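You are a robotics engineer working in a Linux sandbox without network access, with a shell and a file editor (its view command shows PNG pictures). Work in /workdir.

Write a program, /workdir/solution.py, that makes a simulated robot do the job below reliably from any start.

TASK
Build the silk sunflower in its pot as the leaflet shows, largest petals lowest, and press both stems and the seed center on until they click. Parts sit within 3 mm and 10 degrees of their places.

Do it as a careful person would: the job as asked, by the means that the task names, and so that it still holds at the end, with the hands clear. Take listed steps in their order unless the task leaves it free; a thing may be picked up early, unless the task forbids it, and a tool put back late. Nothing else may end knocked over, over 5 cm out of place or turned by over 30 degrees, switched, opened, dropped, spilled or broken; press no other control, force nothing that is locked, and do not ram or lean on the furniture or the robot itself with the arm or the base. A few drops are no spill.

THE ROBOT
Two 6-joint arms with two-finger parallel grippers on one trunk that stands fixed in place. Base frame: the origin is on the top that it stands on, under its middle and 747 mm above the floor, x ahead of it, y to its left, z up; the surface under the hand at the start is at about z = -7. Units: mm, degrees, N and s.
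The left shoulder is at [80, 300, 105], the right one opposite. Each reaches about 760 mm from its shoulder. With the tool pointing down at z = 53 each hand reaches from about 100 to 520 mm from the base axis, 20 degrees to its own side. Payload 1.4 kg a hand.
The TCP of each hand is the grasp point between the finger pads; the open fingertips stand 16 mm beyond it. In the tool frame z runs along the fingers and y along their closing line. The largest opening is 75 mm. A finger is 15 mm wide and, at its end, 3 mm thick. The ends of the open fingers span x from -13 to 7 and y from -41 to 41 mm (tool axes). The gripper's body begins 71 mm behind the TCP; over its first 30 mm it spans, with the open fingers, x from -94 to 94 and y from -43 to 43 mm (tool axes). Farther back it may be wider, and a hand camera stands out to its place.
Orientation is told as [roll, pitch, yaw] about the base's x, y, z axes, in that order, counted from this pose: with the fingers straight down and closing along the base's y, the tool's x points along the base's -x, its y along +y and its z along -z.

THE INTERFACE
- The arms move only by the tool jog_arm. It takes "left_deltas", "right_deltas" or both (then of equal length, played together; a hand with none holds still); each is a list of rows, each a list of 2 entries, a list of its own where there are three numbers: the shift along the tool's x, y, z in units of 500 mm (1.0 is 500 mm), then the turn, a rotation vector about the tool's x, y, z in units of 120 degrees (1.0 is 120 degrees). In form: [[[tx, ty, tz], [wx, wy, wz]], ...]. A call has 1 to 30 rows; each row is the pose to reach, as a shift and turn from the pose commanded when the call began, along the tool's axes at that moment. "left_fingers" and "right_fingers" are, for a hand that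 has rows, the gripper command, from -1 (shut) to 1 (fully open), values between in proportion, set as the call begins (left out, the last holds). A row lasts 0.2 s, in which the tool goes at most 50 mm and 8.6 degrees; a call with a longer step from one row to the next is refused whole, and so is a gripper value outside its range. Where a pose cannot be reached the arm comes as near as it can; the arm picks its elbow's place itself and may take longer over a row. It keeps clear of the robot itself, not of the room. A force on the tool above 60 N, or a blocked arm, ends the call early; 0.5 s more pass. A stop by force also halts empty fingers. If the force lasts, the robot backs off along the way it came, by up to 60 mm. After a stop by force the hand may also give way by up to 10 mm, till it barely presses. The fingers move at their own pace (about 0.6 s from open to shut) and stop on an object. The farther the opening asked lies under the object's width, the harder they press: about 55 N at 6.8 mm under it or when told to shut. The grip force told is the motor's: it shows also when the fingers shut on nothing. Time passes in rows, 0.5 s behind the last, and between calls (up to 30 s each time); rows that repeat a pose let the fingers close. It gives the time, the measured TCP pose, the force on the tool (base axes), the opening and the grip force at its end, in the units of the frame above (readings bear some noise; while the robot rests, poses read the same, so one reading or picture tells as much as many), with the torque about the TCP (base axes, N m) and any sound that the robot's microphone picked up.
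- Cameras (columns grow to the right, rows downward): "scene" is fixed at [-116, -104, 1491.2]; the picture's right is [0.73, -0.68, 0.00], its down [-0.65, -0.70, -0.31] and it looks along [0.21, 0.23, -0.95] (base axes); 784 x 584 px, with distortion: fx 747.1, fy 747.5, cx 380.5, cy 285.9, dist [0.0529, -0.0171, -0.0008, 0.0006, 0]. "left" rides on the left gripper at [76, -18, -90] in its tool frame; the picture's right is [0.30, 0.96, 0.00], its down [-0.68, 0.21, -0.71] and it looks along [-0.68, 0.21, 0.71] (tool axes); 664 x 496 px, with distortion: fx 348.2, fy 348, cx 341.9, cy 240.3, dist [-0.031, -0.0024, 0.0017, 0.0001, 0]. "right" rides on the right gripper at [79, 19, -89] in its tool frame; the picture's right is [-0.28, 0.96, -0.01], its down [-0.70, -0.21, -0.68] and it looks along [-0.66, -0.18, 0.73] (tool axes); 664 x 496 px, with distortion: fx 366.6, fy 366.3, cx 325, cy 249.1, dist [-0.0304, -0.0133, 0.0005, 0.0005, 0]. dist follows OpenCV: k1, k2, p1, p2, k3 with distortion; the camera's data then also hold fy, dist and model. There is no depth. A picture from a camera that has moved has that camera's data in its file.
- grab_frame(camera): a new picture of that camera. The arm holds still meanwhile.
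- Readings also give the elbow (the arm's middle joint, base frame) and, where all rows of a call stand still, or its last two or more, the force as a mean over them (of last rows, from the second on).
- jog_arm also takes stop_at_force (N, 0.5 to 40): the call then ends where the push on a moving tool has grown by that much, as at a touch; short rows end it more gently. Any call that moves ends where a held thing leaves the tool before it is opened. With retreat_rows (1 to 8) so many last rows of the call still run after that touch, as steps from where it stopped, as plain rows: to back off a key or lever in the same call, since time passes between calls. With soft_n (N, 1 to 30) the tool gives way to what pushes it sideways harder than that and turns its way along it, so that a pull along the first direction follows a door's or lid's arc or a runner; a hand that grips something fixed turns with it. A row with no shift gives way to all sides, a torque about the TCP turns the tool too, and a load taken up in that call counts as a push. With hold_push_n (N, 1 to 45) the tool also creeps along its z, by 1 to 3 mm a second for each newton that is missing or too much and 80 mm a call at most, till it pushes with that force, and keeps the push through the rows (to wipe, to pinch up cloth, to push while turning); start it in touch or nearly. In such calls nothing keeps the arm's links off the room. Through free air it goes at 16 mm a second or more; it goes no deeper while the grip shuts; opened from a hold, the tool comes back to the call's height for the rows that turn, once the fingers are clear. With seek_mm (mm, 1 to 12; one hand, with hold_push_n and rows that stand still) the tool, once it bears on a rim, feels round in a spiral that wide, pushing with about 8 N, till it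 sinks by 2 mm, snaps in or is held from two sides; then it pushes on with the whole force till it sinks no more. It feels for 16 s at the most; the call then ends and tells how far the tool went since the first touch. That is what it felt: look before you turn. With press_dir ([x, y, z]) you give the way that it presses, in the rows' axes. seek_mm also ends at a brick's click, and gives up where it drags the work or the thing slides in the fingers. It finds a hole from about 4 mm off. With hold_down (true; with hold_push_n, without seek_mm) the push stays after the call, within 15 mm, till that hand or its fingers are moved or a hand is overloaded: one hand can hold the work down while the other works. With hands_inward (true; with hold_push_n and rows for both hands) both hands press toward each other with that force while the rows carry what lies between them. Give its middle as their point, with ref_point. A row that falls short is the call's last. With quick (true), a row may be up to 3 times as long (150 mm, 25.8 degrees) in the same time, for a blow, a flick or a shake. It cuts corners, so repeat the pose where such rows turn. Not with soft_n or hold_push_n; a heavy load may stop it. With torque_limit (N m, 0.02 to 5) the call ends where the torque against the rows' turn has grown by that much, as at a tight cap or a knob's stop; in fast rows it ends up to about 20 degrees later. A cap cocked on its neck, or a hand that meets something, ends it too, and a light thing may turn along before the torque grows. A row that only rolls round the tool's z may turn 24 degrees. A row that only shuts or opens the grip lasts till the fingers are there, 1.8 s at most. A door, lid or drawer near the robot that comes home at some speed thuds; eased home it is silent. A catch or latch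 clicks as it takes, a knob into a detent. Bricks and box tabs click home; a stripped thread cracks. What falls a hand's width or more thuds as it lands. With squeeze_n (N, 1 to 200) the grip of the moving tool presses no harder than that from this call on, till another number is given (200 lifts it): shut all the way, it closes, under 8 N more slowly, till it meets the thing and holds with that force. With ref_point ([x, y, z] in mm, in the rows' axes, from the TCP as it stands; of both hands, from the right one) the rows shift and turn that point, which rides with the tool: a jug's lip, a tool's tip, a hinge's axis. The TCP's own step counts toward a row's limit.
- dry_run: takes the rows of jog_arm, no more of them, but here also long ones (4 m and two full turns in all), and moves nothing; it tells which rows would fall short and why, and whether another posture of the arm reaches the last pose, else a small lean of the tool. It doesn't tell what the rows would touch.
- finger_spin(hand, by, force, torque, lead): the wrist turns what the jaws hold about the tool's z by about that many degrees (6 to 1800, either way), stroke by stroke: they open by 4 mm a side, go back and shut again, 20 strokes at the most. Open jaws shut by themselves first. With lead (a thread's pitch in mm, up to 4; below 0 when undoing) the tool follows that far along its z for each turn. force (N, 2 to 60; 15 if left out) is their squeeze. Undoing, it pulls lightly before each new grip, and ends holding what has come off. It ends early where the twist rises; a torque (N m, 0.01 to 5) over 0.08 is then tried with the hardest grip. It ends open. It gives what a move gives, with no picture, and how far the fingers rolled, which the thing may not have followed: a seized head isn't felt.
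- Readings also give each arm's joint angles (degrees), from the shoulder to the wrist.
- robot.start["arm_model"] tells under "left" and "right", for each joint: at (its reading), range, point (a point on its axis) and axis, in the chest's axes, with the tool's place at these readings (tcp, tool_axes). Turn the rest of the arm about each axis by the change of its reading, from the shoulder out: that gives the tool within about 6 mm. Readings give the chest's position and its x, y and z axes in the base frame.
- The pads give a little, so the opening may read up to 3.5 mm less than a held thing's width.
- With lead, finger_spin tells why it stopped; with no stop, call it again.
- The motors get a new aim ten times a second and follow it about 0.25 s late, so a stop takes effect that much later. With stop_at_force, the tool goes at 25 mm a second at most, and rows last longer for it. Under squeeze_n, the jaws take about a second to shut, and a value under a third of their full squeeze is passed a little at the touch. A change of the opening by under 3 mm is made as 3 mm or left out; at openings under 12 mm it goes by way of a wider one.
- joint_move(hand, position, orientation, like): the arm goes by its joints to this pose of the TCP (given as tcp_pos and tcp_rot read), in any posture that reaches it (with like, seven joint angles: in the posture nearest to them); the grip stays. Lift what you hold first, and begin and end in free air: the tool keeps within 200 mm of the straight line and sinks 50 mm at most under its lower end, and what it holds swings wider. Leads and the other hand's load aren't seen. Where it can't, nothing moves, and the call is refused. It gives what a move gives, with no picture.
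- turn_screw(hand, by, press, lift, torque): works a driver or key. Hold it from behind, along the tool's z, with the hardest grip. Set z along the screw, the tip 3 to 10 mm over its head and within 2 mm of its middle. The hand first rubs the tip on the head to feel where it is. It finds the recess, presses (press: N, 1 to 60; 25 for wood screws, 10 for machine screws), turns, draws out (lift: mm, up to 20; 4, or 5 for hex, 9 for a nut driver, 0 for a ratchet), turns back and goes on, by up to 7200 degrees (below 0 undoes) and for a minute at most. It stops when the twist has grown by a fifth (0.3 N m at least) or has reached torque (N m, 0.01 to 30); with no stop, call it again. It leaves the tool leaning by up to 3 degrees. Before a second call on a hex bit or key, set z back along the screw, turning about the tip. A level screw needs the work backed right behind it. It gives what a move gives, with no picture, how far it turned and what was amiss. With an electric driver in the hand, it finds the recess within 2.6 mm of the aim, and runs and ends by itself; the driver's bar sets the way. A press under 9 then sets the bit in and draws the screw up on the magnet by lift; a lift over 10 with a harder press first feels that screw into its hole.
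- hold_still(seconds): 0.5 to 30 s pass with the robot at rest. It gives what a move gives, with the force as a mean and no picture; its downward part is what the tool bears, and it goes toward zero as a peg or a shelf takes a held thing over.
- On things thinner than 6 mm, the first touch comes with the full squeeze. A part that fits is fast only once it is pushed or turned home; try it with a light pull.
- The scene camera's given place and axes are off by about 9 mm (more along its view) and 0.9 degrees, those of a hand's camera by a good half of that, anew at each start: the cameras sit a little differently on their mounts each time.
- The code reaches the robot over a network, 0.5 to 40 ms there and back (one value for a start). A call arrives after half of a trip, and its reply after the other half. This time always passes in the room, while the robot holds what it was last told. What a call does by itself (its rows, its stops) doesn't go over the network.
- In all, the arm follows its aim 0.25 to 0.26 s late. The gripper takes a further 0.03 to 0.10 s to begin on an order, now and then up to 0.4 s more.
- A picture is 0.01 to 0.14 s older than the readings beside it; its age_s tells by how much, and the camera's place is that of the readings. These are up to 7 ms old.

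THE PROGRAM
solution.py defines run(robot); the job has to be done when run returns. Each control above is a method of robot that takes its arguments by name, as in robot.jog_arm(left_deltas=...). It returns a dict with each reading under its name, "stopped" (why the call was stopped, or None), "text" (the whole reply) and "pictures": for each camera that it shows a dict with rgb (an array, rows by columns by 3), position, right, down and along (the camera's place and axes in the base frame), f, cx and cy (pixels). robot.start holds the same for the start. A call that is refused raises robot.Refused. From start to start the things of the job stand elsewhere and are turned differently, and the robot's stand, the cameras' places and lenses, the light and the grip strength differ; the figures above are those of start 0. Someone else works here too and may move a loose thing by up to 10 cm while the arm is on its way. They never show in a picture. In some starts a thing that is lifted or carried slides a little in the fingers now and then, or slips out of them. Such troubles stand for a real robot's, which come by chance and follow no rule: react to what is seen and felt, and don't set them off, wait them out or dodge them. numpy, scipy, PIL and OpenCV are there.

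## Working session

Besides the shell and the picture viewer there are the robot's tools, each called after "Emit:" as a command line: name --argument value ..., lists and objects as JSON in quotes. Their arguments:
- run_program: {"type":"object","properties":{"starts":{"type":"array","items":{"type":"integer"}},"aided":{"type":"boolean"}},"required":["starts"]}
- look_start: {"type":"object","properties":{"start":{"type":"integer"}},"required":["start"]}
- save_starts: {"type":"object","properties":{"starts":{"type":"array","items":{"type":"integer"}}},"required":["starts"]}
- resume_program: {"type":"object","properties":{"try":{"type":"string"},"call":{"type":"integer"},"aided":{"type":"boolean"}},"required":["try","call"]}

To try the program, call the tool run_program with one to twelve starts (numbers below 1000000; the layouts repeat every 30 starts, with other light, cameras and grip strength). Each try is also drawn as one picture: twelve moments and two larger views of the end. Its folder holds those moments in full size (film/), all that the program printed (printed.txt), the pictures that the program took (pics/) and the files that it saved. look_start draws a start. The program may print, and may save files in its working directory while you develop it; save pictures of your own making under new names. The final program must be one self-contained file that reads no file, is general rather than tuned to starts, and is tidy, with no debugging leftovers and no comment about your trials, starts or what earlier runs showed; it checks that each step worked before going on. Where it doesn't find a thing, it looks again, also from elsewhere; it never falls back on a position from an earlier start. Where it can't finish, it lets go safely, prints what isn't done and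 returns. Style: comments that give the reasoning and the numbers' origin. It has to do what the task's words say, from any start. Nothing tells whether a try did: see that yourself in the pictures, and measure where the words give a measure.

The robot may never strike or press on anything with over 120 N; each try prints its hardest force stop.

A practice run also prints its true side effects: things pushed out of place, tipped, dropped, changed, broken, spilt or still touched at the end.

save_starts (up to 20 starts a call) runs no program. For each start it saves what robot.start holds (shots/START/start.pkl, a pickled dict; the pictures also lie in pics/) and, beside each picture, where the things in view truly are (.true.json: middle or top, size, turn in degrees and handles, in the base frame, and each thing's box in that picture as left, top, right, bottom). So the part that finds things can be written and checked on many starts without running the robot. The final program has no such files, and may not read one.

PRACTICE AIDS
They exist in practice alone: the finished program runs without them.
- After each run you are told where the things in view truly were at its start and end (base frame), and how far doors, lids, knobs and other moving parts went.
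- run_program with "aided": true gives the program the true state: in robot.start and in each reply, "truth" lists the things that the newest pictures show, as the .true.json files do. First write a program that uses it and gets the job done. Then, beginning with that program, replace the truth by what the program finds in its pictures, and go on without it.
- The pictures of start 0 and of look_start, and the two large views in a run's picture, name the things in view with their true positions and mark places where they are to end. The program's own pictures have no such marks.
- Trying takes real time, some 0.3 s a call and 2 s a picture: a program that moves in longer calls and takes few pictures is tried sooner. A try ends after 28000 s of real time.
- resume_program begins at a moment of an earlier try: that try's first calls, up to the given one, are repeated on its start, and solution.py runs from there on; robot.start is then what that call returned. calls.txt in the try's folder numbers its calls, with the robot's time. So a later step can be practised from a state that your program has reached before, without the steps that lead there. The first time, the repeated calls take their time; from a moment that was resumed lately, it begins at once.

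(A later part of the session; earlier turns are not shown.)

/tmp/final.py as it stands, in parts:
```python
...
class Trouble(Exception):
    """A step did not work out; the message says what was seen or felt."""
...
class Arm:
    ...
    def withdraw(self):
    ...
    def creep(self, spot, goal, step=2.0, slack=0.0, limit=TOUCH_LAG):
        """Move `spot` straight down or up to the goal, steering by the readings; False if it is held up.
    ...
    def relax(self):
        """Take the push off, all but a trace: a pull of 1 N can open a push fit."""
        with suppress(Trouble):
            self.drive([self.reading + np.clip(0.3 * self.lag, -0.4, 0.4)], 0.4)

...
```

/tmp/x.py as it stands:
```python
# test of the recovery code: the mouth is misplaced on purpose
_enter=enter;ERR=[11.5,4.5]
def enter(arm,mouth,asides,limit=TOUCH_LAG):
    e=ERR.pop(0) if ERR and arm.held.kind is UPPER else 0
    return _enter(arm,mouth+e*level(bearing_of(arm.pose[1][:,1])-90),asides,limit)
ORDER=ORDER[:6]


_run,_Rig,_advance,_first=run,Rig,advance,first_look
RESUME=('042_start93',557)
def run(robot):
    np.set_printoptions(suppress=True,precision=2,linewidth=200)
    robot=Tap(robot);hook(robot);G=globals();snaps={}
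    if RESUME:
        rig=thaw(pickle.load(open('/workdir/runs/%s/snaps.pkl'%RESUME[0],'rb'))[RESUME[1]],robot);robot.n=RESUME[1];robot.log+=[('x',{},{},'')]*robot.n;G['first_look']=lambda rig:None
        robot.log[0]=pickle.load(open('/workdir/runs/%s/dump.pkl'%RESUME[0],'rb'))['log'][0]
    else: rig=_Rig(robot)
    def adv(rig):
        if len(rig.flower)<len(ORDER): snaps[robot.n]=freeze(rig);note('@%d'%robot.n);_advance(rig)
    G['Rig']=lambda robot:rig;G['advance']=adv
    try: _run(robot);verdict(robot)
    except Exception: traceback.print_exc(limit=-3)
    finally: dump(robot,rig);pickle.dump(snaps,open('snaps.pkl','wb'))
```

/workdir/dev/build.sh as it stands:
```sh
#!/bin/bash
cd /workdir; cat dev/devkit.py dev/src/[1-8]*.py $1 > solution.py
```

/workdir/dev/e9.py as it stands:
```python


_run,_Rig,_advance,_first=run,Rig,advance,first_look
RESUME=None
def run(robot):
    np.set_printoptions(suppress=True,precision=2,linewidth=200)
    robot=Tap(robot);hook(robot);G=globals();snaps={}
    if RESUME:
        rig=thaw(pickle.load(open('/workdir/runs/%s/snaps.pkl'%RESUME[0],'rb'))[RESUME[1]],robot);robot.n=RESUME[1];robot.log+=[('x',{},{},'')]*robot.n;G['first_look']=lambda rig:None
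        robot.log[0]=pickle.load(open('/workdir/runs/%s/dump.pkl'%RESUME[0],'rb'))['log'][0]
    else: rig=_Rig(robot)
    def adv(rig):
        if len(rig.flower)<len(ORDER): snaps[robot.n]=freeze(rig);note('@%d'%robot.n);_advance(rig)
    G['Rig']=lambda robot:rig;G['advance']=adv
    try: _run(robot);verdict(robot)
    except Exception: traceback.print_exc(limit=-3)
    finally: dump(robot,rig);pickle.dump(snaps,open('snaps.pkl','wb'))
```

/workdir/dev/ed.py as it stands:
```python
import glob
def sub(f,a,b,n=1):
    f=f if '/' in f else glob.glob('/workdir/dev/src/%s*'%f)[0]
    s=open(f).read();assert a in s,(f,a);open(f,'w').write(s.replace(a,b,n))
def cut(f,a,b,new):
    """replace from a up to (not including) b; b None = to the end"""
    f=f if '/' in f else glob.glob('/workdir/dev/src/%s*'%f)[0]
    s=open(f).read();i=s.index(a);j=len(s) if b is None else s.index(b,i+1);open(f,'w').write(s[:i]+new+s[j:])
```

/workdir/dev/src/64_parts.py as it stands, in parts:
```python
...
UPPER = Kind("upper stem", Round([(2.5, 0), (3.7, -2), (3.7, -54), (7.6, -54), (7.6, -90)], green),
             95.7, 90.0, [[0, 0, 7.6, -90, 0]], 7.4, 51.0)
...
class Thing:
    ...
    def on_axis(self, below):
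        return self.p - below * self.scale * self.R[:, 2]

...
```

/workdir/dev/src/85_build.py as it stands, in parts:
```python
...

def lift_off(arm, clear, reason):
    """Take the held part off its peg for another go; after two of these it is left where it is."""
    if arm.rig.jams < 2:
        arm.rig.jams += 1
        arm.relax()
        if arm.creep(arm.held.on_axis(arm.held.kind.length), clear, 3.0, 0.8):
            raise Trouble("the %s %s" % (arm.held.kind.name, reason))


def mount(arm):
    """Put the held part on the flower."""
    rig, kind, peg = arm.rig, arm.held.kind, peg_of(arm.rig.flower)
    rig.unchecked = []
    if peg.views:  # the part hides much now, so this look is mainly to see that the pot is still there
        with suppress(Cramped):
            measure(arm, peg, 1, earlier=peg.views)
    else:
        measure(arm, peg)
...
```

```bash
cd /workdir && cat > /tmp/e.py <<'E'
from ed import *
cut('85','def lift_off(','def mount(','''def lift_off(arm, clear, reason):
    """Take the held part off its peg for another go; after two of these it is left where it is.

    So is a part that holds the hand back, but for the upper stem, which may only be leaning on its peg.
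    """
    kind = arm.held.kind
    if arm.rig.jams < 2:
        arm.rig.jams += 1
        arm.relax()
        if arm.creep(arm.held.on_axis(kind.length), clear, 3.0, 0.8) or kind is UPPER:
            arm.withdraw()
            raise Trouble("the %s %s" % (kind.name, reason))


''')
E
PYTHONPATH=$PYTHONPATH:dev python3 /tmp/e.py; grep -n -A22 "^def lift_off" dev/src/85_build.py; dev/build.sh /tmp/x.py
```

```text
155:def lift_off(arm, clear, reason):
156-    """Take the held part off its peg for another go; after two of these it is left where it is.
157-
158-    So is a part that holds the hand back, but for the upper stem, which may only be leaning on its peg.
159-    """
160-    kind = arm.held.kind
161-    if arm.rig.jams < 2:
162-        arm.rig.jams += 1
163-        arm.relax()
164-        if arm.creep(arm.held.on_axis(kind.length), clear, 3.0, 0.8) or kind is UPPER:
165-            arm.withdraw()
166-            raise Trouble("the %s %s" % (kind.name, reason))
167-
168-
169-def mount(arm):
170-    """Put the held part on the flower."""
171-    rig, kind, peg = arm.rig, arm.held.kind, peg_of(arm.rig.flower)
172-    rig.unchecked = []
173-    if peg.views:  # the part hides much now, so this look is mainly to see that the pot is still there
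174-        with suppress(Cramped):
175-            measure(arm, peg, 1, earlier=peg.views)
176-    else:
177-        measure(arm, peg)
```

Emit:
resume_program --try "042_start93" --call 557 --aided true

```text
start 93: the program ran to its end; ended at 947 s after 170 calls; force stops 0; side effects: none; picture: runs/045_start93/film.png
truly, at the start (base frame, mm): weighted cream planter middle [201.0, -193.0, 26.0], turned -14.0 degrees; red bow collar middle [415.0, -194.0, 1.0], turned 114.0 degrees; silk leaf middle [401.0, -2.0, 1.0], turned -120.0 degrees; silk leaf middle [171.0, -494.0, 1.0], turned 30.0 degrees; green calyx middle [266.0, -63.0, -3.0], turned -80.0 degrees; large petal ring middle [288.0, 146.0, -2.0], turned -63.0 degrees; middle petal ring middle [473.0, 438.0, -1.0], turned 175.0 degrees; small petal ring middle [158.0, 452.0, -2.0], turned -148.0 degrees; long lower stem middle [382.0, -102.0, 46.0], turned 100.0 degrees; thick upper stem middle [447.0, -104.0, 43.0], turned 40.0 degrees; brown seed center middle [308.0, -209.0, 3.0], turned 56.0 degrees; stem block middle [415.0, -103.0, 10.0], turned -92.0 degrees; leaflet middle [616.0, -186.0, 129.0], turned -85.0 degrees
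truly, at the end (base frame, mm): weighted cream planter middle [203.0, -193.0, 26.0], turned -17.0 degrees; red bow collar middle [198.0, -177.0, 72.0], turned -160.0 degrees; silk leaf middle [171.0, -214.0, 87.0], turned -146.0 degrees; silk leaf middle [239.0, -177.0, 100.0], turned 23.0 degrees; green calyx middle [266.0, -63.0, -3.0], turned -80.0 degrees; large petal ring middle [288.0, 146.0, -2.0], turned -63.0 degrees; middle petal ring middle [473.0, 438.0, -1.0], turned 175.0 degrees; small petal ring middle [158.0, 452.0, -2.0], turned -148.0 degrees; thick upper stem middle [203.0, -193.0, 155.0], turned 22.0 degrees; brown seed center middle [319.0, 24.0, 3.0], turned 87.0 degrees
The sunflower is built; all three clicks were heard.
TRUE BOW 47/17/0 LEA 62/38/0/14 LEA 76/39/3/-177 CAL -30/144/0 LAR -29/349/0 MID -28/686/0 SMA -29/647/0 UPP 132/0/0 SEE -23/246/0 cpu 3 mem 126
```

```bash
cd /workdir && grep -v "fit#\|press" runs/045_start93/notes.txt | cut -c1-150; cat dev/src/74_survey.py
```

```text
@557
   entered (0, 0) [-0.5 -0.5 -6. ] 588
   down [-0.2 -0.6  0.3] [ 1.  -6.1  2.4] clicks 1 594
@622
   blocked (0, 0) [-0.1 -0.1 -2.8] 666
   entered (-1.5, 0) [-0.5  2.1 -6.9] 697
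   down [ 0.1  0.7 -0.1] [-0.2  2.3  3.5] clicks 1 708
   [718] ['heard: snap']
@721
upper stem: 0.0 mm high, 0 degrees askew, leans 0 725
The upper stem is on.
The sunflower is built; all three clicks were heard.


# ---------------------------------------------------------------------------------------------
# Looking the table over from above
# ---------------------------------------------------------------------------------------------
TALL_THINGS, FLAT_THINGS = 122.0, 25.0  # headroom while the pot or the stems are unknown, or only other parts
LEAFLET_SIDE = np.array([570.0, -70.0, 120.0])  # across the table, where a leaflet stands to be read


def high_postures(arm):
    """Many safe postures well over the table, with their tool poses."""
    rng, count = arm.rig.rng, 6000
    headings = rng.uniform(-105, 105, count)
    p = arm.foot + level(headings) * rng.uniform(130, 450, (count, 1)) + rng.uniform(150, 350, (count, 1)) * UP
    R = tool_axes(headings + rng.uniform(-100, 100, count), rng.uniform(-25, 50, count))
    R = R @ turn(rng.uniform([-20, 0, -30], [20, 0, 30], (count, 3)))
    q, room = arm.solve(p, R)
    good = np.flatnonzero((room > 6) & upright_enough(q) & steady(arm.side, q))
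    good = good[np.concatenate([arm.gaps(q[chunk], arm.hand(FULL_OPENING)) > 38 for chunk in np.array_split(good, 10)])]
    if not len(good):
        raise Trouble("no room over the table for the %s arm" % arm.name)
    return q[good], p[good], R[good]


def varied_views(arm, middle, count):
    """Pictures that all look toward one place, with the joints as different as can be."""
    q, p, R = high_postures(arm)
    toward = (unit(middle - p - R @ arm.mount[0]) * (R @ arm.mount[1][:, 2])).sum(1)
    q, chosen = q[np.argsort(-np.minimum(toward, np.cos(np.radians(33))), kind="stable")[:6 * count]], [0]
    while len(chosen) < count:
        chosen.append(norm(q[:, None] - q[chosen]).min(1).argmax())
    views = []
    while chosen:
        nearest = chosen.pop(norm((q[chosen] - arm.q) * JOINT_STRIDE).argmin())
        with suppress(Trouble):  # one picture fewer does no harm
            arm.travel(q[nearest], FULL_OPENING, margin=35)
            views.append(arm.look())
    return views


def leaflet_box(specks, rng):
    """The leaflet's printed face holds most of the specks. Its bare rim is 25 mm wide, its prop 165 deep."""
    near = specks[np.all((specks > [280, -900, 25]) & (specks < [1000, 900, 330]), 1)]
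    if len(near) < 60:
        raise Trouble("the leaflet was not seen")
    a, b, c = near[rng.integers(len(near), size=(3, 300))]
    normals = np.cross(b - a, c - a)
    on = np.abs(near @ normals.T - (a * normals).sum(1)) < 4 * norm(normals)
    face = near[on[:, on.sum(0).argmax()]]
    inward = np.linalg.svd(face - face.mean(0), full_matrices=False)[2][2]
    inward *= np.sign(inward[0])
    across = unit(np.cross(UP, inward))
    axes = np.stack([inward, across, np.cross(inward, across)], 1)
    low, high = np.sort(face @ axes, 0)[[1, -2]] + [[0, -38, -150], [165, 38, 22]]
    return Box(axes @ (low + high) / 2, axes, (high - low) / 2)


def first_look(rig):
    """Calibrate the arms, find the leaflet and take hints from the scene camera.

    Nothing is known yet, so the table counts as full: things up to 115 mm high anywhere, the
    leaflet leaning back from about the hands' starting line, and the wall just beside the left
    arm's foot plate.
    """
    rig.headroom = TALL_THINGS
    scenes = [View(rig.robot.start["pictures"]["scene"])]
    rig.fixed = {"leaflet": Box([600, -145, 55], turn([0, 22, 0]), [185, 605, 165]),
                 "scene camera": Balls(scenes[0].place[None], np.array([90.0]))}
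    middles, radii = rig.arms[0].balls(rig.arms[0].q)
    rig.widen(max(440.0, (middles[:, 1] + radii).max() + 10))
    for arm in rig.arms:
        p, _ = arm.pose
        with suppress(Trouble):  # back from the leaflet; an arm that stops short goes on from there
            arm.line(p - 60 * level(arm.heading(p)) + 50 * UP, tool_axes(arm.heading(p), 10))
            rig.retire(arm)
    views = []
    for count in (16, 10, 10):
        try:
            for arm in rig.arms:
                scenes.append(View(rig.picture("scene")))
                views += varied_views(rig.use(arm), LEAFLET_SIDE, count)
            rig.fixed["leaflet"] = leaflet_box(calibrate(rig.arms, views), rig.rng)
            break
        except Trouble as trouble:
            print("More pictures are needed:", trouble)
    else:
        raise Trouble("the arms could not be calibrated")
    scenes.append(View(rig.picture("scene")))
    rig.grey = {arm: grey_of([view for view in views + scenes if view.arm is arm]) for arm in (*rig.arms, None)}
    for scene in scenes:
        take_in(rig, scene, [])


def overview(rig, points, weights):
    """A picture from above of as many of the points as can be, and how well it shows each (0 to 1)."""
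    choices = []
    for arm in rig.arms:
        q, p, R = (column[:700] for column in high_postures(arm))
        places = (p + R @ arm.mount[0])[:, None]
        # Near and steep is best.
        sight = (in_frame(arm, (points - p[:, None]) @ R, 6.0) * unit(places - points)[..., 2] ** 2
                 * np.minimum(380 / norm(places - points), 1))
        for k in np.argsort(-sight @ weights)[:max(1500 // len(points), 5)]:
            clear = sight[k] * in_sight(places[k], points, rig.solids(arm))
            choices.append((clear @ weights * (1.15 if arm is rig.working else 1), arm, q[k], clear))
    _, arm, q, clear = max(choices, key=lambda choice: choice[0])
    rig.use(arm).travel(q, FULL_OPENING, margin=35)
    return arm.look(), clear


def lacking(rig, kinds):
    known = [thing.kind for thing in rig.loose + rig.flower]
    return {kind for kind in kinds if known.count(kind) < kinds.count(kind)}


def unsettled(thing):
    """A fallen part may lean on another; a ring that has hung stands up to 25 mm higher, on its petals."""
    thing.p, thing.doubt, thing.lean = thing.p + (12 if thing.kind in RINGS else 4) * UP, 30.0, 8.0
    return thing


def nearness(thing, others):
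    """How far a thing lies from those of the others that it could be taken for; 130 mm stands for none."""
    alike = [other for other in others if other.kind in LOOK_ALIKE[thing.kind]]
    return np.array([norm(thing.middle - other.middle) for other in alike] + [130.0])


def take_in(rig, view, kinds, need=0.0):
    """Note what a picture shows: sure things of the kinds that are asked for, and hints.

    The scene camera's place is off by centimetres, and seen aslant a part's height stretches its
    outline; so only a hand camera's steep view of a whole thing is sure, unless close looks there
    have come to nothing. As the `need` grows from 0 to 1, less will do.
    """
    hints = []
    for match in spot(view, rig.grey[view.arm], rig.table, rig.scale, rig.solids(view.arm)):
        thing, kind = match.thing, match.thing.kind
        if view.arm is not None and match.score > 0.7 and kind not in (SEED, BLOCK):  # brown may be a shadow
            rig.widen(thing.p[1] + kind.reach + 30)  # the room goes on that far at least
        if nearness(thing, rig.loose).min() < 30:
            continue
        sure = (view.arm is not None and unit(view.place - thing.p)[2] > 0.66 - 0.15 * need
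                and match.whole > 0.85 - 0.4 * need and np.sum(nearness(thing, rig.missed) < 110) < 2 + int(4 * need))
        fallen = lacking(rig, kinds) & rig.fallen & LOOK_ALIKE[kind]
        if kind in RINGS and fallen:  # it may stand on its drooped petals, which hides its size
            kind = fallen.pop()
            thing = Thing(kind, thing.p, thing.R, thing.scale)
        elif match.score < (0.78 if kind in fallen else 0.86) - 0.15 * need:
            sure = False
        if not sure or kind not in lacking(rig, kinds):
            hints.append(thing)
            continue
        (rig.flower if kind is POT else rig.loose).append(unsettled(thing) if kind in rig.fallen else thing)
        if kind is BLOCK:
            rig.loose += [stem_in(thing, hole, LOWER) for hole in STEM_HOLES]  # until they are told apart
    rig.hints = hints + rig.hints


def search(rig, kinds):
    """Look until things of all these kinds are known: where there are hints, else all over the table."""
    around = np.array([radius * level(a) for radius in (25, 70, 115) for a in range(0, 360, 45)])
    cells = MAP[::7, ::7].reshape(-1, 3)
    cells = cells[np.min([norm(cells - arm.foot) for arm in rig.arms], 0) < 700]
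    seen, tried = np.zeros(len(cells)), []
    for need in np.linspace(0, 1, 50):
        wanted = lacking(rig, kinds)
        if not wanted:
            return

        def news(hint):
            """Most for a hint apart from known things and in front of the robot; less after each look at it."""
            looks = sum(norm(hint.middle - place) < 40 for place in tried)
            return (nearness(hint, rig.loose).min() * 0.4 ** looks * bool(LOOK_ALIKE[hint.kind] & wanted)
                    - norm(hint.middle - [300, 0, 0]) / 100)

        if max(map(news, rig.hints), default=0) < 32:
            take_in(rig, View(rig.picture("scene")), kinds)
        hint = max(rig.hints, key=news, default=None)
        if hint is not None and news(hint) >= 32:
            tried.append(hint.middle)
            view, _ = overview(rig, at_height(hint.middle, hint.p[2]) + around, np.repeat([3.0, 3.0, 1.0], 8))
        else:
            view, clear = overview(rig, cells, np.exp(-4 * seen))
            seen += clear
            tried = tried[1:]  # in time, each hint gets another look
        take_in(rig, view, kinds, need)
    if lacking(rig, kinds):
        raise Lost("not found: " + ", ".join(kind.name for kind in lacking(rig, kinds)))


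def stem_in(block, hole, kind):
    return Thing(kind, block.p + block.scale * (block.R @ hole + (kind.tall - BLOCK.tall) * UP), np.eye(3), block.scale)


def nearest_arm(rig, thing):
    """The arm that has a thing nearest to the middle of its reach."""
    return rig.use(min(rig.arms, key=lambda arm: (abs(norm(thing.middle - arm.foot) - 330) + 100) / arm.favour))


def tell_stems(rig, block):
    """See which of the stems that still wait stands in which hole."""
    arm, guessed = nearest_arm(rig, block), [thing for thing in rig.loose if thing.kind in STEMS]
    kinds = [kind for kind in ORDER[len(rig.flower):] if kind in STEMS]
    ways = [[stem_in(block, hole, kind) for hole, kind in zip(holes, kinds)]
            for holes in (STEM_HOLES, STEM_HOLES[::-1])]
    views, scores = [], np.zeros(2)
    while len(views) < 2 or np.ptp(scores) < 0.3:
        if len(views) == 4:
            raise Missing(block)
        views.append(look_at(arm, block.p + 32 * UP, (42.0, 34.0), 190.0, 30.0, views, guessed))
        scores += [np.mean([fit_thing(stem, views[-1:], 10.0).share for stem in way]) for way in ways]
    rig.loose = [thing for thing in rig.loose if thing not in guessed] + ways[scores.argmax()]


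def take_stock(rig):
    """Find whatever is still needed and not known. The tall things come first, for the arms' sake."""
    if not rig.sized:
        search(rig, [POT, BLOCK])
        rig.headroom, pot = FLAT_THINGS, rig.flower[0]
        measure(nearest_arm(rig, pot), pot, 3, sizing=True)
        rig.scale, rig.table, rig.sized = pot.scale, pot.p[2] - POT.tall * pot.scale, True
        for thing in rig.loose:
            thing.scale, thing.p[2] = rig.scale, rig.table + thing.kind.tall * rig.scale
    search(rig, [kind for kind in ORDER if kind not in STEMS] + [BLOCK] * (UPPER in ORDER[len(rig.flower):]))
    rig.headroom, rig.hints = 0.0, []
    if len(rig.waiting(LOWER)) == 2:
        tell_stems(rig, rig.waiting(BLOCK)[0])
    if not rig.waiting(ORDER[len(rig.flower)]):
        raise Lost("the %s has fallen over" % ORDER[len(rig.flower)].name)
    rig.places += [thing.middle for thing in rig.loose + rig.flower[:1]]
```

```bash
cd /workdir && dev/build.sh dev/e9.py && tar czf bak/src_$(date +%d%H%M).tgz dev && df -h . | tail -1
```

```text
/dev/vda        252G   16G   66G  20% /
```

Emit:
run_program --starts '[103,104,105,106,107,108,109,110,111,112]' --aided true

```text
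start 103: the program ran to its end; ended at 1234 s after 935 calls; force stops 0; side effects: none; picture: runs/046_start103/film.png
truly, at the start (base frame, mm): weighted cream planter middle [321.0, 51.0, 31.0], turned 13.0 degrees; red bow collar middle [366.0, -152.0, 6.0], turned 2.0 degrees; silk leaf middle [204.0, 3.0, 6.0], turned -60.0 degrees; silk leaf middle [108.0, -102.0, 6.0], turned -80.0 degrees; green calyx middle [488.0, 424.0, 2.0], turned -2.0 degrees; large petal ring middle [213.0, 255.0, 5.0], turned -62.0 degrees; middle petal ring middle [287.0, 542.0, 5.0], turned -148.0 degrees; small petal ring middle [440.0, 547.0, 3.0], turned 105.0 degrees; long lower stem middle [322.0, -55.0, 51.0], turned 149.0 degrees; thick upper stem middle [389.0, -58.0, 49.0], turned 179.0 degrees; brown seed center middle [311.0, -315.0, 8.0], turned 0.0 degrees; stem block middle [355.0, -57.0, 15.0], turned -93.0 degrees; leaflet middle [593.0, -60.0, 136.0], turned -92.0 degrees
truly, at the end (base frame, mm): weighted cream planter middle [321.0, 51.0, 31.0], turned 13.0 degrees; silk leaf middle [361.0, 43.0, 93.0], turned -11.0 degrees; silk leaf middle [284.0, 64.0, 106.0], turned 162.0 degrees; large petal ring middle [320.0, 54.0, 153.0], turned -67.0 degrees; middle petal ring middle [321.0, 53.0, 166.0], turned 123.0 degrees; small petal ring middle [321.0, 51.0, 185.0], turned 35.0 degrees; thick upper stem middle [321.0, 51.0, 162.0], turned -179.0 degrees; brown seed center middle [321.0, 51.0, 202.0], turned 52.0 degrees
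The sunflower is built; all three clicks were heard.
TRUE LEA 63/41/0/-11 LEA 76/39/4/162 LAR 123/3/0 MID 136/2/0 SMA 156/0/0 UPP 132/0/0 SEE 173/0/0 cpu 101 mem 323

start 104: the program ran to its end; ended at 1084 s after 838 calls; force stops 0; side effects: none; picture: runs/046_start104/film.png
truly, at the start (base frame, mm): weighted cream planter middle [264.0, 260.0, 29.0], turned -133.0 degrees; red bow collar middle [219.0, -198.0, 2.0], turned -118.0 degrees; silk leaf middle [169.0, -16.0, 2.0], turned 73.0 degrees; silk leaf middle [377.0, 19.0, 2.0], turned 14.0 degrees; green calyx middle [571.0, 564.0, -1.0], turned 137.0 degrees; large petal ring middle [367.0, 440.0, 0.0], turned -98.0 degrees; middle petal ring middle [111.0, 465.0, 1.0], turned 98.0 degrees; small petal ring middle [306.0, 816.0, 0.0], turned 19.0 degrees; long lower stem middle [365.0, 128.0, 49.0], turned -169.0 degrees; thick upper stem middle [433.0, 132.0, 46.0], turned -166.0 degrees; brown seed center middle [220.0, 112.0, 5.0], turned -156.0 degrees; stem block middle [399.0, 130.0, 12.0], turned -86.0 degrees; leaflet middle [592.0, 75.0, 126.0], turned -95.0 degrees
truly, at the end (base frame, mm): weighted cream planter middle [278.0, 250.0, 29.0], turned -132.0 degrees; red bow collar middle [264.0, 241.0, 76.0], turned -59.0 degrees; silk leaf middle [255.0, 284.0, 105.0], turned 123.0 degrees; silk leaf middle [304.0, 219.0, 92.0], turned -50.0 degrees; large petal ring middle [278.0, 250.0, 152.0], turned -119.0 degrees; middle petal ring middle [278.0, 251.0, 166.0], turned 110.0 degrees; small petal ring middle [278.0, 250.0, 186.0], turned -49.0 degrees; brown seed center middle [278.0, 250.0, 204.0], turned -135.0 degrees
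Trouble: the bow is not where it was.
The sunflower is built; all three clicks were heard.
TRUE BOW 46/17/0 LEA 75/41/4/-178 LEA 62/40/0/9 CAL 124/0/0 LAR 121/0/0 MID 134/1/0 SMA 154/0/0 LOW 52/0/0 UPP 130/0/0 SEE 172/0/0 cpu 91 mem 330

start 105: the program ran to its end; ended at 1201 s after 869 calls; force stops 0; side effects: none; picture: runs/046_start105/film.png
truly, at the start (base frame, mm): weighted cream planter middle [153.0, 45.0, 34.0], turned 133.0 degrees; red bow collar middle [301.0, -315.0, 8.0], turned -128.0 degrees; silk leaf middle [94.0, -103.0, 8.0], turned -66.0 degrees; silk leaf middle [320.0, 143.0, 8.0], turned -169.0 degrees; green calyx middle [491.0, 322.0, 4.0], turned 36.0 degrees; large petal ring middle [244.0, 302.0, 5.0], turned -130.0 degrees; middle petal ring middle [124.0, 511.0, 6.0], turned -122.0 degrees; small petal ring middle [385.0, 668.0, 5.0], turned 8.0 degrees; long lower stem middle [369.0, 59.0, 54.0], turned -91.0 degrees; thick upper stem middle [438.0, 62.0, 52.0], turned -16.0 degrees; brown seed center middle [284.0, -51.0, 10.0], turned 27.0 degrees; stem block middle [404.0, 60.0, 17.0], turned -87.0 degrees; leaflet middle [589.0, -61.0, 125.0], turned -98.0 degrees
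truly, at the end (base frame, mm): weighted cream planter middle [156.0, 37.0, 34.0], turned 133.0 degrees; silk leaf middle [135.0, 2.0, 111.0], turned -121.0 degrees; silk leaf middle [170.0, 76.0, 97.0], turned 70.0 degrees; large petal ring middle [156.0, 37.0, 158.0], turned 109.0 degrees; middle petal ring middle [156.0, 36.0, 172.0], turned 73.0 degrees; small petal ring middle [157.0, 37.0, 192.0], turned -111.0 degrees; thick upper stem middle [156.0, 37.0, 168.0], turned -55.0 degrees; brown seed center middle [156.0, 37.0, 210.0], turned 48.0 degrees
The sunflower is built; all three clicks were heard.
TRUE LEA 75/41/3/-121 LEA 62/41/0/70 LAR 122/0/0 MID 135/1/0 SMA 155/1/0 UPP 131/0/0 SEE 173/0/0 cpu 89 mem 332

start 106: the program ran to its end; ended at 1221 s after 941 calls; force stops 0; side effects: none; picture: runs/046_start106/film.png
truly, at the start (base frame, mm): weighted cream planter middle [270.0, 147.0, 30.0], turned -62.0 degrees; red bow collar middle [359.0, -265.0, 4.0], turned -167.0 degrees; silk leaf middle [361.0, -109.0, 4.0], turned -152.0 degrees; silk leaf middle [163.0, -207.0, 4.0], turned 171.0 degrees; green calyx middle [499.0, 571.0, 0.0], turned -109.0 degrees; large petal ring middle [207.0, 296.0, 2.0], turned -97.0 degrees; middle petal ring middle [115.0, 457.0, 2.0], turned 25.0 degrees; small petal ring middle [375.0, 688.0, 1.0], turned -84.0 degrees; long lower stem middle [185.0, -22.0, 50.0], turned -29.0 degrees; thick upper stem middle [251.0, -7.0, 47.0], turned 97.0 degrees; brown seed center middle [388.0, 8.0, 6.0], turned -90.0 degrees; stem block middle [218.0, -14.0, 13.0], turned -77.0 degrees; leaflet middle [599.0, 4.0, 134.0], turned -88.0 degrees
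truly, at the end (base frame, mm): weighted cream planter middle [287.0, 135.0, 30.0], turned -61.0 degrees; red bow collar middle [278.0, 123.0, 77.0], turned -40.0 degrees; silk leaf middle [322.0, 115.0, 92.0], turned -30.0 degrees; silk leaf middle [257.0, 162.0, 105.0], turned 138.0 degrees; large petal ring middle [288.0, 136.0, 151.0], turned -62.0 degrees; middle petal ring middle [288.0, 135.0, 166.0], turned 16.0 degrees; small petal ring middle [287.0, 135.0, 185.0], turned -174.0 degrees; brown seed center middle [287.0, 135.0, 202.0], turned -109.0 degrees
Trouble: the left arm has no grip on the middle petal ring.
The sunflower is built; all three clicks were heard.
TRUE BOW 47/15/0 LEA 62/40/0/10 LEA 75/40/4/178 LAR 121/1/1 MID 136/1/1 SMA 155/0/0 UPP 131/0/0 SEE 172/0/0 cpu 87 mem 282

start 107: the program ran to its end; ended at 1101 s after 880 calls; force stops 0; side effects: none; picture: runs/046_start107/film.png
truly, at the start (base frame, mm): weighted cream planter middle [324.0, 226.0, 25.0], turned 72.0 degrees; red bow collar middle [359.0, -162.0, 0.0], turned 16.0 degrees; silk leaf middle [180.0, 237.0, 0.0], turned 69.0 degrees; silk leaf middle [232.0, -9.0, 0.0], turned -68.0 degrees; green calyx middle [71.0, 472.0, -3.0], turned 108.0 degrees; large petal ring middle [395.0, 425.0, -1.0], turned -82.0 degrees; middle petal ring middle [356.0, 646.0, -1.0], turned -176.0 degrees; small petal ring middle [530.0, 575.0, -2.0], turned 1.0 degrees; long lower stem middle [311.0, 117.0, 45.0], turned -140.0 degrees; thick upper stem middle [376.0, 120.0, 42.0], turned 10.0 degrees; brown seed center middle [273.0, -220.0, 3.0], turned -81.0 degrees; stem block middle [343.0, 119.0, 10.0], turned -87.0 degrees; leaflet middle [562.0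, 69.0, 119.0], turned -95.0 degrees
truly, at the end (base frame, mm): weighted cream planter middle [327.0, 226.0, 25.0], turned 73.0 degrees; red bow collar middle [322.0, 210.0, 71.0], turned -19.0 degrees; silk leaf middle [291.0, 241.0, 99.0], turned 156.0 degrees; silk leaf middle [365.0, 220.0, 85.0], turned -9.0 degrees; large petal ring middle [328.0, 226.0, 144.0], turned -112.0 degrees; middle petal ring middle [327.0, 226.0, 158.0], turned 122.0 degrees; small petal ring middle [327.0, 226.0, 177.0], turned -40.0 degrees; brown seed center middle [327.0, 226.0, 193.0], turned -23.0 degrees
The bow has slid in the fingers.
The sunflower is built; all three clicks were heard.
TRUE BOW 47/17/0 LEA 76/39/4/175 LEA 61/38/0/10 LAR 121/1/0 MID 136/0/0 SMA 155/0/0 SEE 171/0/0 cpu 81 mem 304

start 108: the program ran to its end; ended at 1165 s after 908 calls; force stops 0; side effects: none; picture: runs/046_start108/film.png
truly, at the start (base frame, mm): weighted cream planter middle [274.0, 163.0, 30.0], turned 54.0 degrees; red bow collar middle [399.0, -64.0, 4.0], turned 128.0 degrees; silk leaf middle [189.0, 55.0, 4.0], turned -96.0 degrees; silk leaf middle [276.0, -198.0, 4.0], turned 125.0 degrees; green calyx middle [572.0, 349.0, 0.0], turned -77.0 degrees; large petal ring middle [258.0, 339.0, 1.0], turned -121.0 degrees; middle petal ring middle [110.0, 626.0, 2.0], turned -81.0 degrees; small petal ring middle [442.0, 508.0, 1.0], turned 130.0 degrees; long lower stem middle [272.0, 49.0, 50.0], turned -72.0 degrees; thick upper stem middle [341.0, 47.0, 48.0], turned 67.0 degrees; brown seed center middle [161.0, -224.0, 6.0], turned -97.0 degrees; stem block middle [307.0, 48.0, 13.0], turned -92.0 degrees; leaflet middle [595.0, -31.0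, 119.0], turned -80.0 degrees
truly, at the end (base frame, mm): weighted cream planter middle [276.0, 145.0, 30.0], turned 54.0 degrees; red bow collar middle [260.0, 147.0, 78.0], turned -98.0 degrees; silk leaf middle [278.0, 104.0, 93.0], turned -88.0 degrees; silk leaf middle [282.0, 186.0, 106.0], turned 82.0 degrees; large petal ring middle [276.0, 146.0, 154.0], turned 159.0 degrees; middle petal ring middle [275.0, 145.0, 168.0], turned 163.0 degrees; small petal ring middle [276.0, 145.0, 188.0], turned 64.0 degrees; brown seed center middle [276.0, 146.0, 206.0], turned -5.0 degrees
The small petal ring sits 6 mm too high.
The sunflower is built; all three clicks were heard.
TRUE BOW 47/16/0 LEA 62/41/0/10 LEA 75/41/4/-180 CAL 124/0/0 LAR 122/1/1 MID 135/1/1 SMA 155/0/1 LOW 53/0/0 SEE 173/1/1 cpu 86 mem 337

start 109: the program ran to its end; ended at 1240 s after 939 calls; force stops 0; side effects: none; picture: runs/046_start109/film.png
truly, at the start (base frame, mm): weighted cream planter middle [226.0, -13.0, 24.0], turned 173.0 degrees; red bow collar middle [187.0, -362.0, -1.0], turned -139.0 degrees; silk leaf middle [326.0, -8.0, -1.0], turned 90.0 degrees; silk leaf middle [333.0, -278.0, -1.0], turned 3.0 degrees; green calyx middle [628.0, 184.0, -5.0], turned 164.0 degrees; large petal ring middle [325.0, 165.0, -3.0], turned -80.0 degrees; middle petal ring middle [547.0, 485.0, -3.0], turned -179.0 degrees; small petal ring middle [507.0, 183.0, -4.0], turned 44.0 degrees; long lower stem middle [315.0, -138.0, 44.0], turned 33.0 degrees; thick upper stem middle [365.0, -97.0, 41.0], turned 36.0 degrees; brown seed center middle [372.0, -420.0, 1.0], turned -129.0 degrees; leaflet middle [603.0, -226.0, 124.0], turned -77.0 degrees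; stem block middle [340.0, -117.0, 8.0], turned -51.0 degrees
truly, at the end (base frame, mm): weighted cream planter middle [230.0, -21.0, 24.0], turned 173.0 degrees; silk leaf middle [224.0, 18.0, 97.0], turned 98.0 degrees; silk leaf middle [241.0, -58.0, 85.0], turned -73.0 degrees; large petal ring middle [229.0, -22.0, 143.0], turned -110.0 degrees; middle petal ring middle [230.0, -22.0, 157.0], turned 97.0 degrees; small petal ring middle [230.0, -21.0, 176.0], turned -3.0 degrees; thick upper stem middle [230.0, -21.0, 152.0], turned 69.0 degrees; brown seed center middle [230.0, -21.0, 192.0], turned -49.0 degrees
The leaf is turned by 11 degrees.
The sunflower is built; all three clicks were heard.
TRUE BOW 47/16/0 LEA 74/39/4/-179 LEA 62/39/0/10 LAR 121/1/0 MID 136/1/1 SMA 155/0/0 UPP 131/0/0 SEE 171/0/0 cpu 97 mem 300

start 110: the program ran to its end; ended at 1289 s after 939 calls; force stops 0; side effects: none; picture: runs/046_start110/film.png
truly, at the start (base frame, mm): weighted cream planter middle [184.0, 193.0, 27.0], turned -13.0 degrees; red bow collar middle [363.0, -260.0, 1.0], turned -18.0 degrees; silk leaf middle [128.0, -36.0, 1.0], turned -76.0 degrees; silk leaf middle [356.0, -47.0, 1.0], turned 135.0 degrees; green calyx middle [649.0, 456.0, -3.0], turned 94.0 degrees; large petal ring middle [222.0, 338.0, -2.0], turned -102.0 degrees; middle petal ring middle [481.0, 517.0, -1.0], turned -163.0 degrees; small petal ring middle [445.0, 268.0, -2.0], turned 44.0 degrees; long lower stem middle [308.0, 141.0, 47.0], turned -84.0 degrees; thick upper stem middle [363.0, 102.0, 44.0], turned 46.0 degrees; brown seed center middle [155.0, 66.0, 3.0], turned -59.0 degrees; stem block middle [336.0, 122.0, 10.0], turned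 -126.0 degrees; leaflet middle [569.0, -63.0, 130.0], turned -81.0 degrees
truly, at the end (base frame, mm): weighted cream planter middle [186.0, 190.0, 27.0], turned -12.0 degrees; red bow collar middle [196.0, 203.0, 74.0], turned 141.0 degrees; silk leaf middle [217.0, 164.0, 103.0], turned -39.0 degrees; silk leaf middle [151.0, 210.0, 90.0], turned 149.0 degrees; large petal ring middle [186.0, 190.0, 149.0], turned -87.0 degrees; middle petal ring middle [186.0, 190.0, 165.0], turned 123.0 degrees; small petal ring middle [186.0, 190.0, 184.0], turned 0.0 degrees; long lower stem middle [186.0, 190.0, 80.0], turned -61.0 degrees; thick upper stem middle [186.0, 190.0, 160.0], turned 72.0 degrees; brown seed center middle [186.0, 190.0, 201.0], turned -63.0 degrees; stem block middle [335.0, 121.0, 10.0], turned -126.0 degrees
Trouble: the bow is not where it was.
The sunflower is built; all three clicks were heard.
TRUE BOW 46/16/0 LEA 75/40/4/-180 LEA 62/40/0/8 LAR 120/0/0 MID 135/0/1 SMA 154/0/0 LOW 52/0/0 UPP 130/0/0 SEE 171/0/0 cpu 102 mem 304

start 111: the program ran to its end; ended at 1115 s after 883 calls; force stops 0; side effects: none; picture: runs/046_start111/film.png
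truly, at the start (base frame, mm): weighted cream planter middle [273.0, 26.0, 26.0], turned 13.0 degrees; red bow collar middle [190.0, -333.0, 0.0], turned 84.0 degrees; silk leaf middle [289.0, -517.0, 0.0], turned 163.0 degrees; silk leaf middle [360.0, -306.0, 0.0], turned 171.0 degrees; green calyx middle [147.0, 110.0, -3.0], turned -171.0 degrees; large petal ring middle [366.0, 171.0, -2.0], turned -107.0 degrees; middle petal ring middle [361.0, 480.0, -1.0], turned 138.0 degrees; small petal ring middle [542.0, 285.0, -2.0], turned -42.0 degrees; long lower stem middle [398.0, -121.0, 45.0], turned 15.0 degrees; thick upper stem middle [457.0, -93.0, 43.0], turned -33.0 degrees; brown seed center middle [260.0, -205.0, 3.0], turned 166.0 degrees; leaflet middle [609.0, -245.0, 125.0], turned -96.0 degrees; stem block middle [428.0, -107.0, 10.0], turned -65.0 degrees
truly, at the end (base frame, mm): weighted cream planter middle [273.0, 27.0, 26.0], turned 13.0 degrees; red bow collar middle [269.0, 12.0, 71.0], turned -19.0 degrees; silk leaf middle [311.0, 21.0, 86.0], turned -9.0 degrees; silk leaf middle [236.0, 39.0, 99.0], turned 161.0 degrees; large petal ring middle [274.0, 26.0, 145.0], turned -138.0 degrees; middle petal ring middle [273.0, 25.0, 158.0], turned 58.0 degrees; small petal ring middle [273.0, 26.0, 177.0], turned -92.0 degrees; thick upper stem middle [273.0, 27.0, 154.0], turned -4.0 degrees; brown seed center middle [273.0, 27.0, 193.0], turned -176.0 degrees
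The sunflower is built; all three clicks were heard.
TRUE BOW 46/16/0 LEA 61/38/0/10 LEA 74/39/4/-180 LAR 121/1/0 MID 135/2/1 SMA 154/1/0 UPP 131/0/0 SEE 170/0/0 cpu 86 mem 317

start 112: the program ran to its end; ended at 1198 s after 914 calls; force stops 0; side effects: none; picture: runs/046_start112/film.png
truly, at the start (base frame, mm): weighted cream planter middle [319.0, 160.0, 31.0], turned 37.0 degrees; red bow collar middle [376.0, -322.0, 5.0], turned 68.0 degrees; silk leaf middle [253.0, -202.0, 5.0], turned 144.0 degrees; silk leaf middle [375.0, -141.0, 5.0], turned 90.0 degrees; green calyx middle [458.0, 331.0, 1.0], turned -70.0 degrees; large petal ring middle [299.0, 302.0, 2.0], turned -52.0 degrees; middle petal ring middle [169.0, 510.0, 3.0], turned 166.0 degrees; small petal ring middle [292.0, 699.0, 2.0], turned -64.0 degrees; long lower stem middle [322.0, 11.0, 52.0], turned -130.0 degrees; thick upper stem middle [389.0, 27.0, 49.0], turned 165.0 degrees; brown seed center middle [142.0, -33.0, 7.0], turned -126.0 degrees; leaflet middle [590.0, -81.0, 120.0], turned -106.0 degrees; stem block middle [356.0, 19.0, 14.0], turned -76.0 degrees
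truly, at the end (base frame, mm): weighted cream planter middle [260.0, 123.0, 31.0], turned 37.0 degrees; red bow collar middle [244.0, 119.0, 80.0], turned -78.0 degrees; silk leaf middle [273.0, 84.0, 95.0], turned -72.0 degrees; silk leaf middle [254.0, 164.0, 109.0], turned 99.0 degrees; large petal ring middle [260.0, 123.0, 156.0], turned -108.0 degrees; middle petal ring middle [260.0, 122.0, 171.0], turned 43.0 degrees; small petal ring middle [261.0, 123.0, 191.0], turned -166.0 degrees; brown seed center middle [260.0, 123.0, 209.0], turned -87.0 degrees
Trouble: the pot is not where it was.
The leaf is turned by 5 degrees.
The calyx has slid in the fingers.
The sunflower is built; all three clicks were heard.
TRUE BOW 47/16/0 LEA 62/41/0/6 LEA 75/41/4/177 CAL 121/1/0 LAR 120/0/0 MID 135/1/1 SMA 154/1/0 LOW 53/0/0 UPP 131/0/0 SEE 171/0/0 cpu 97 mem 332
```

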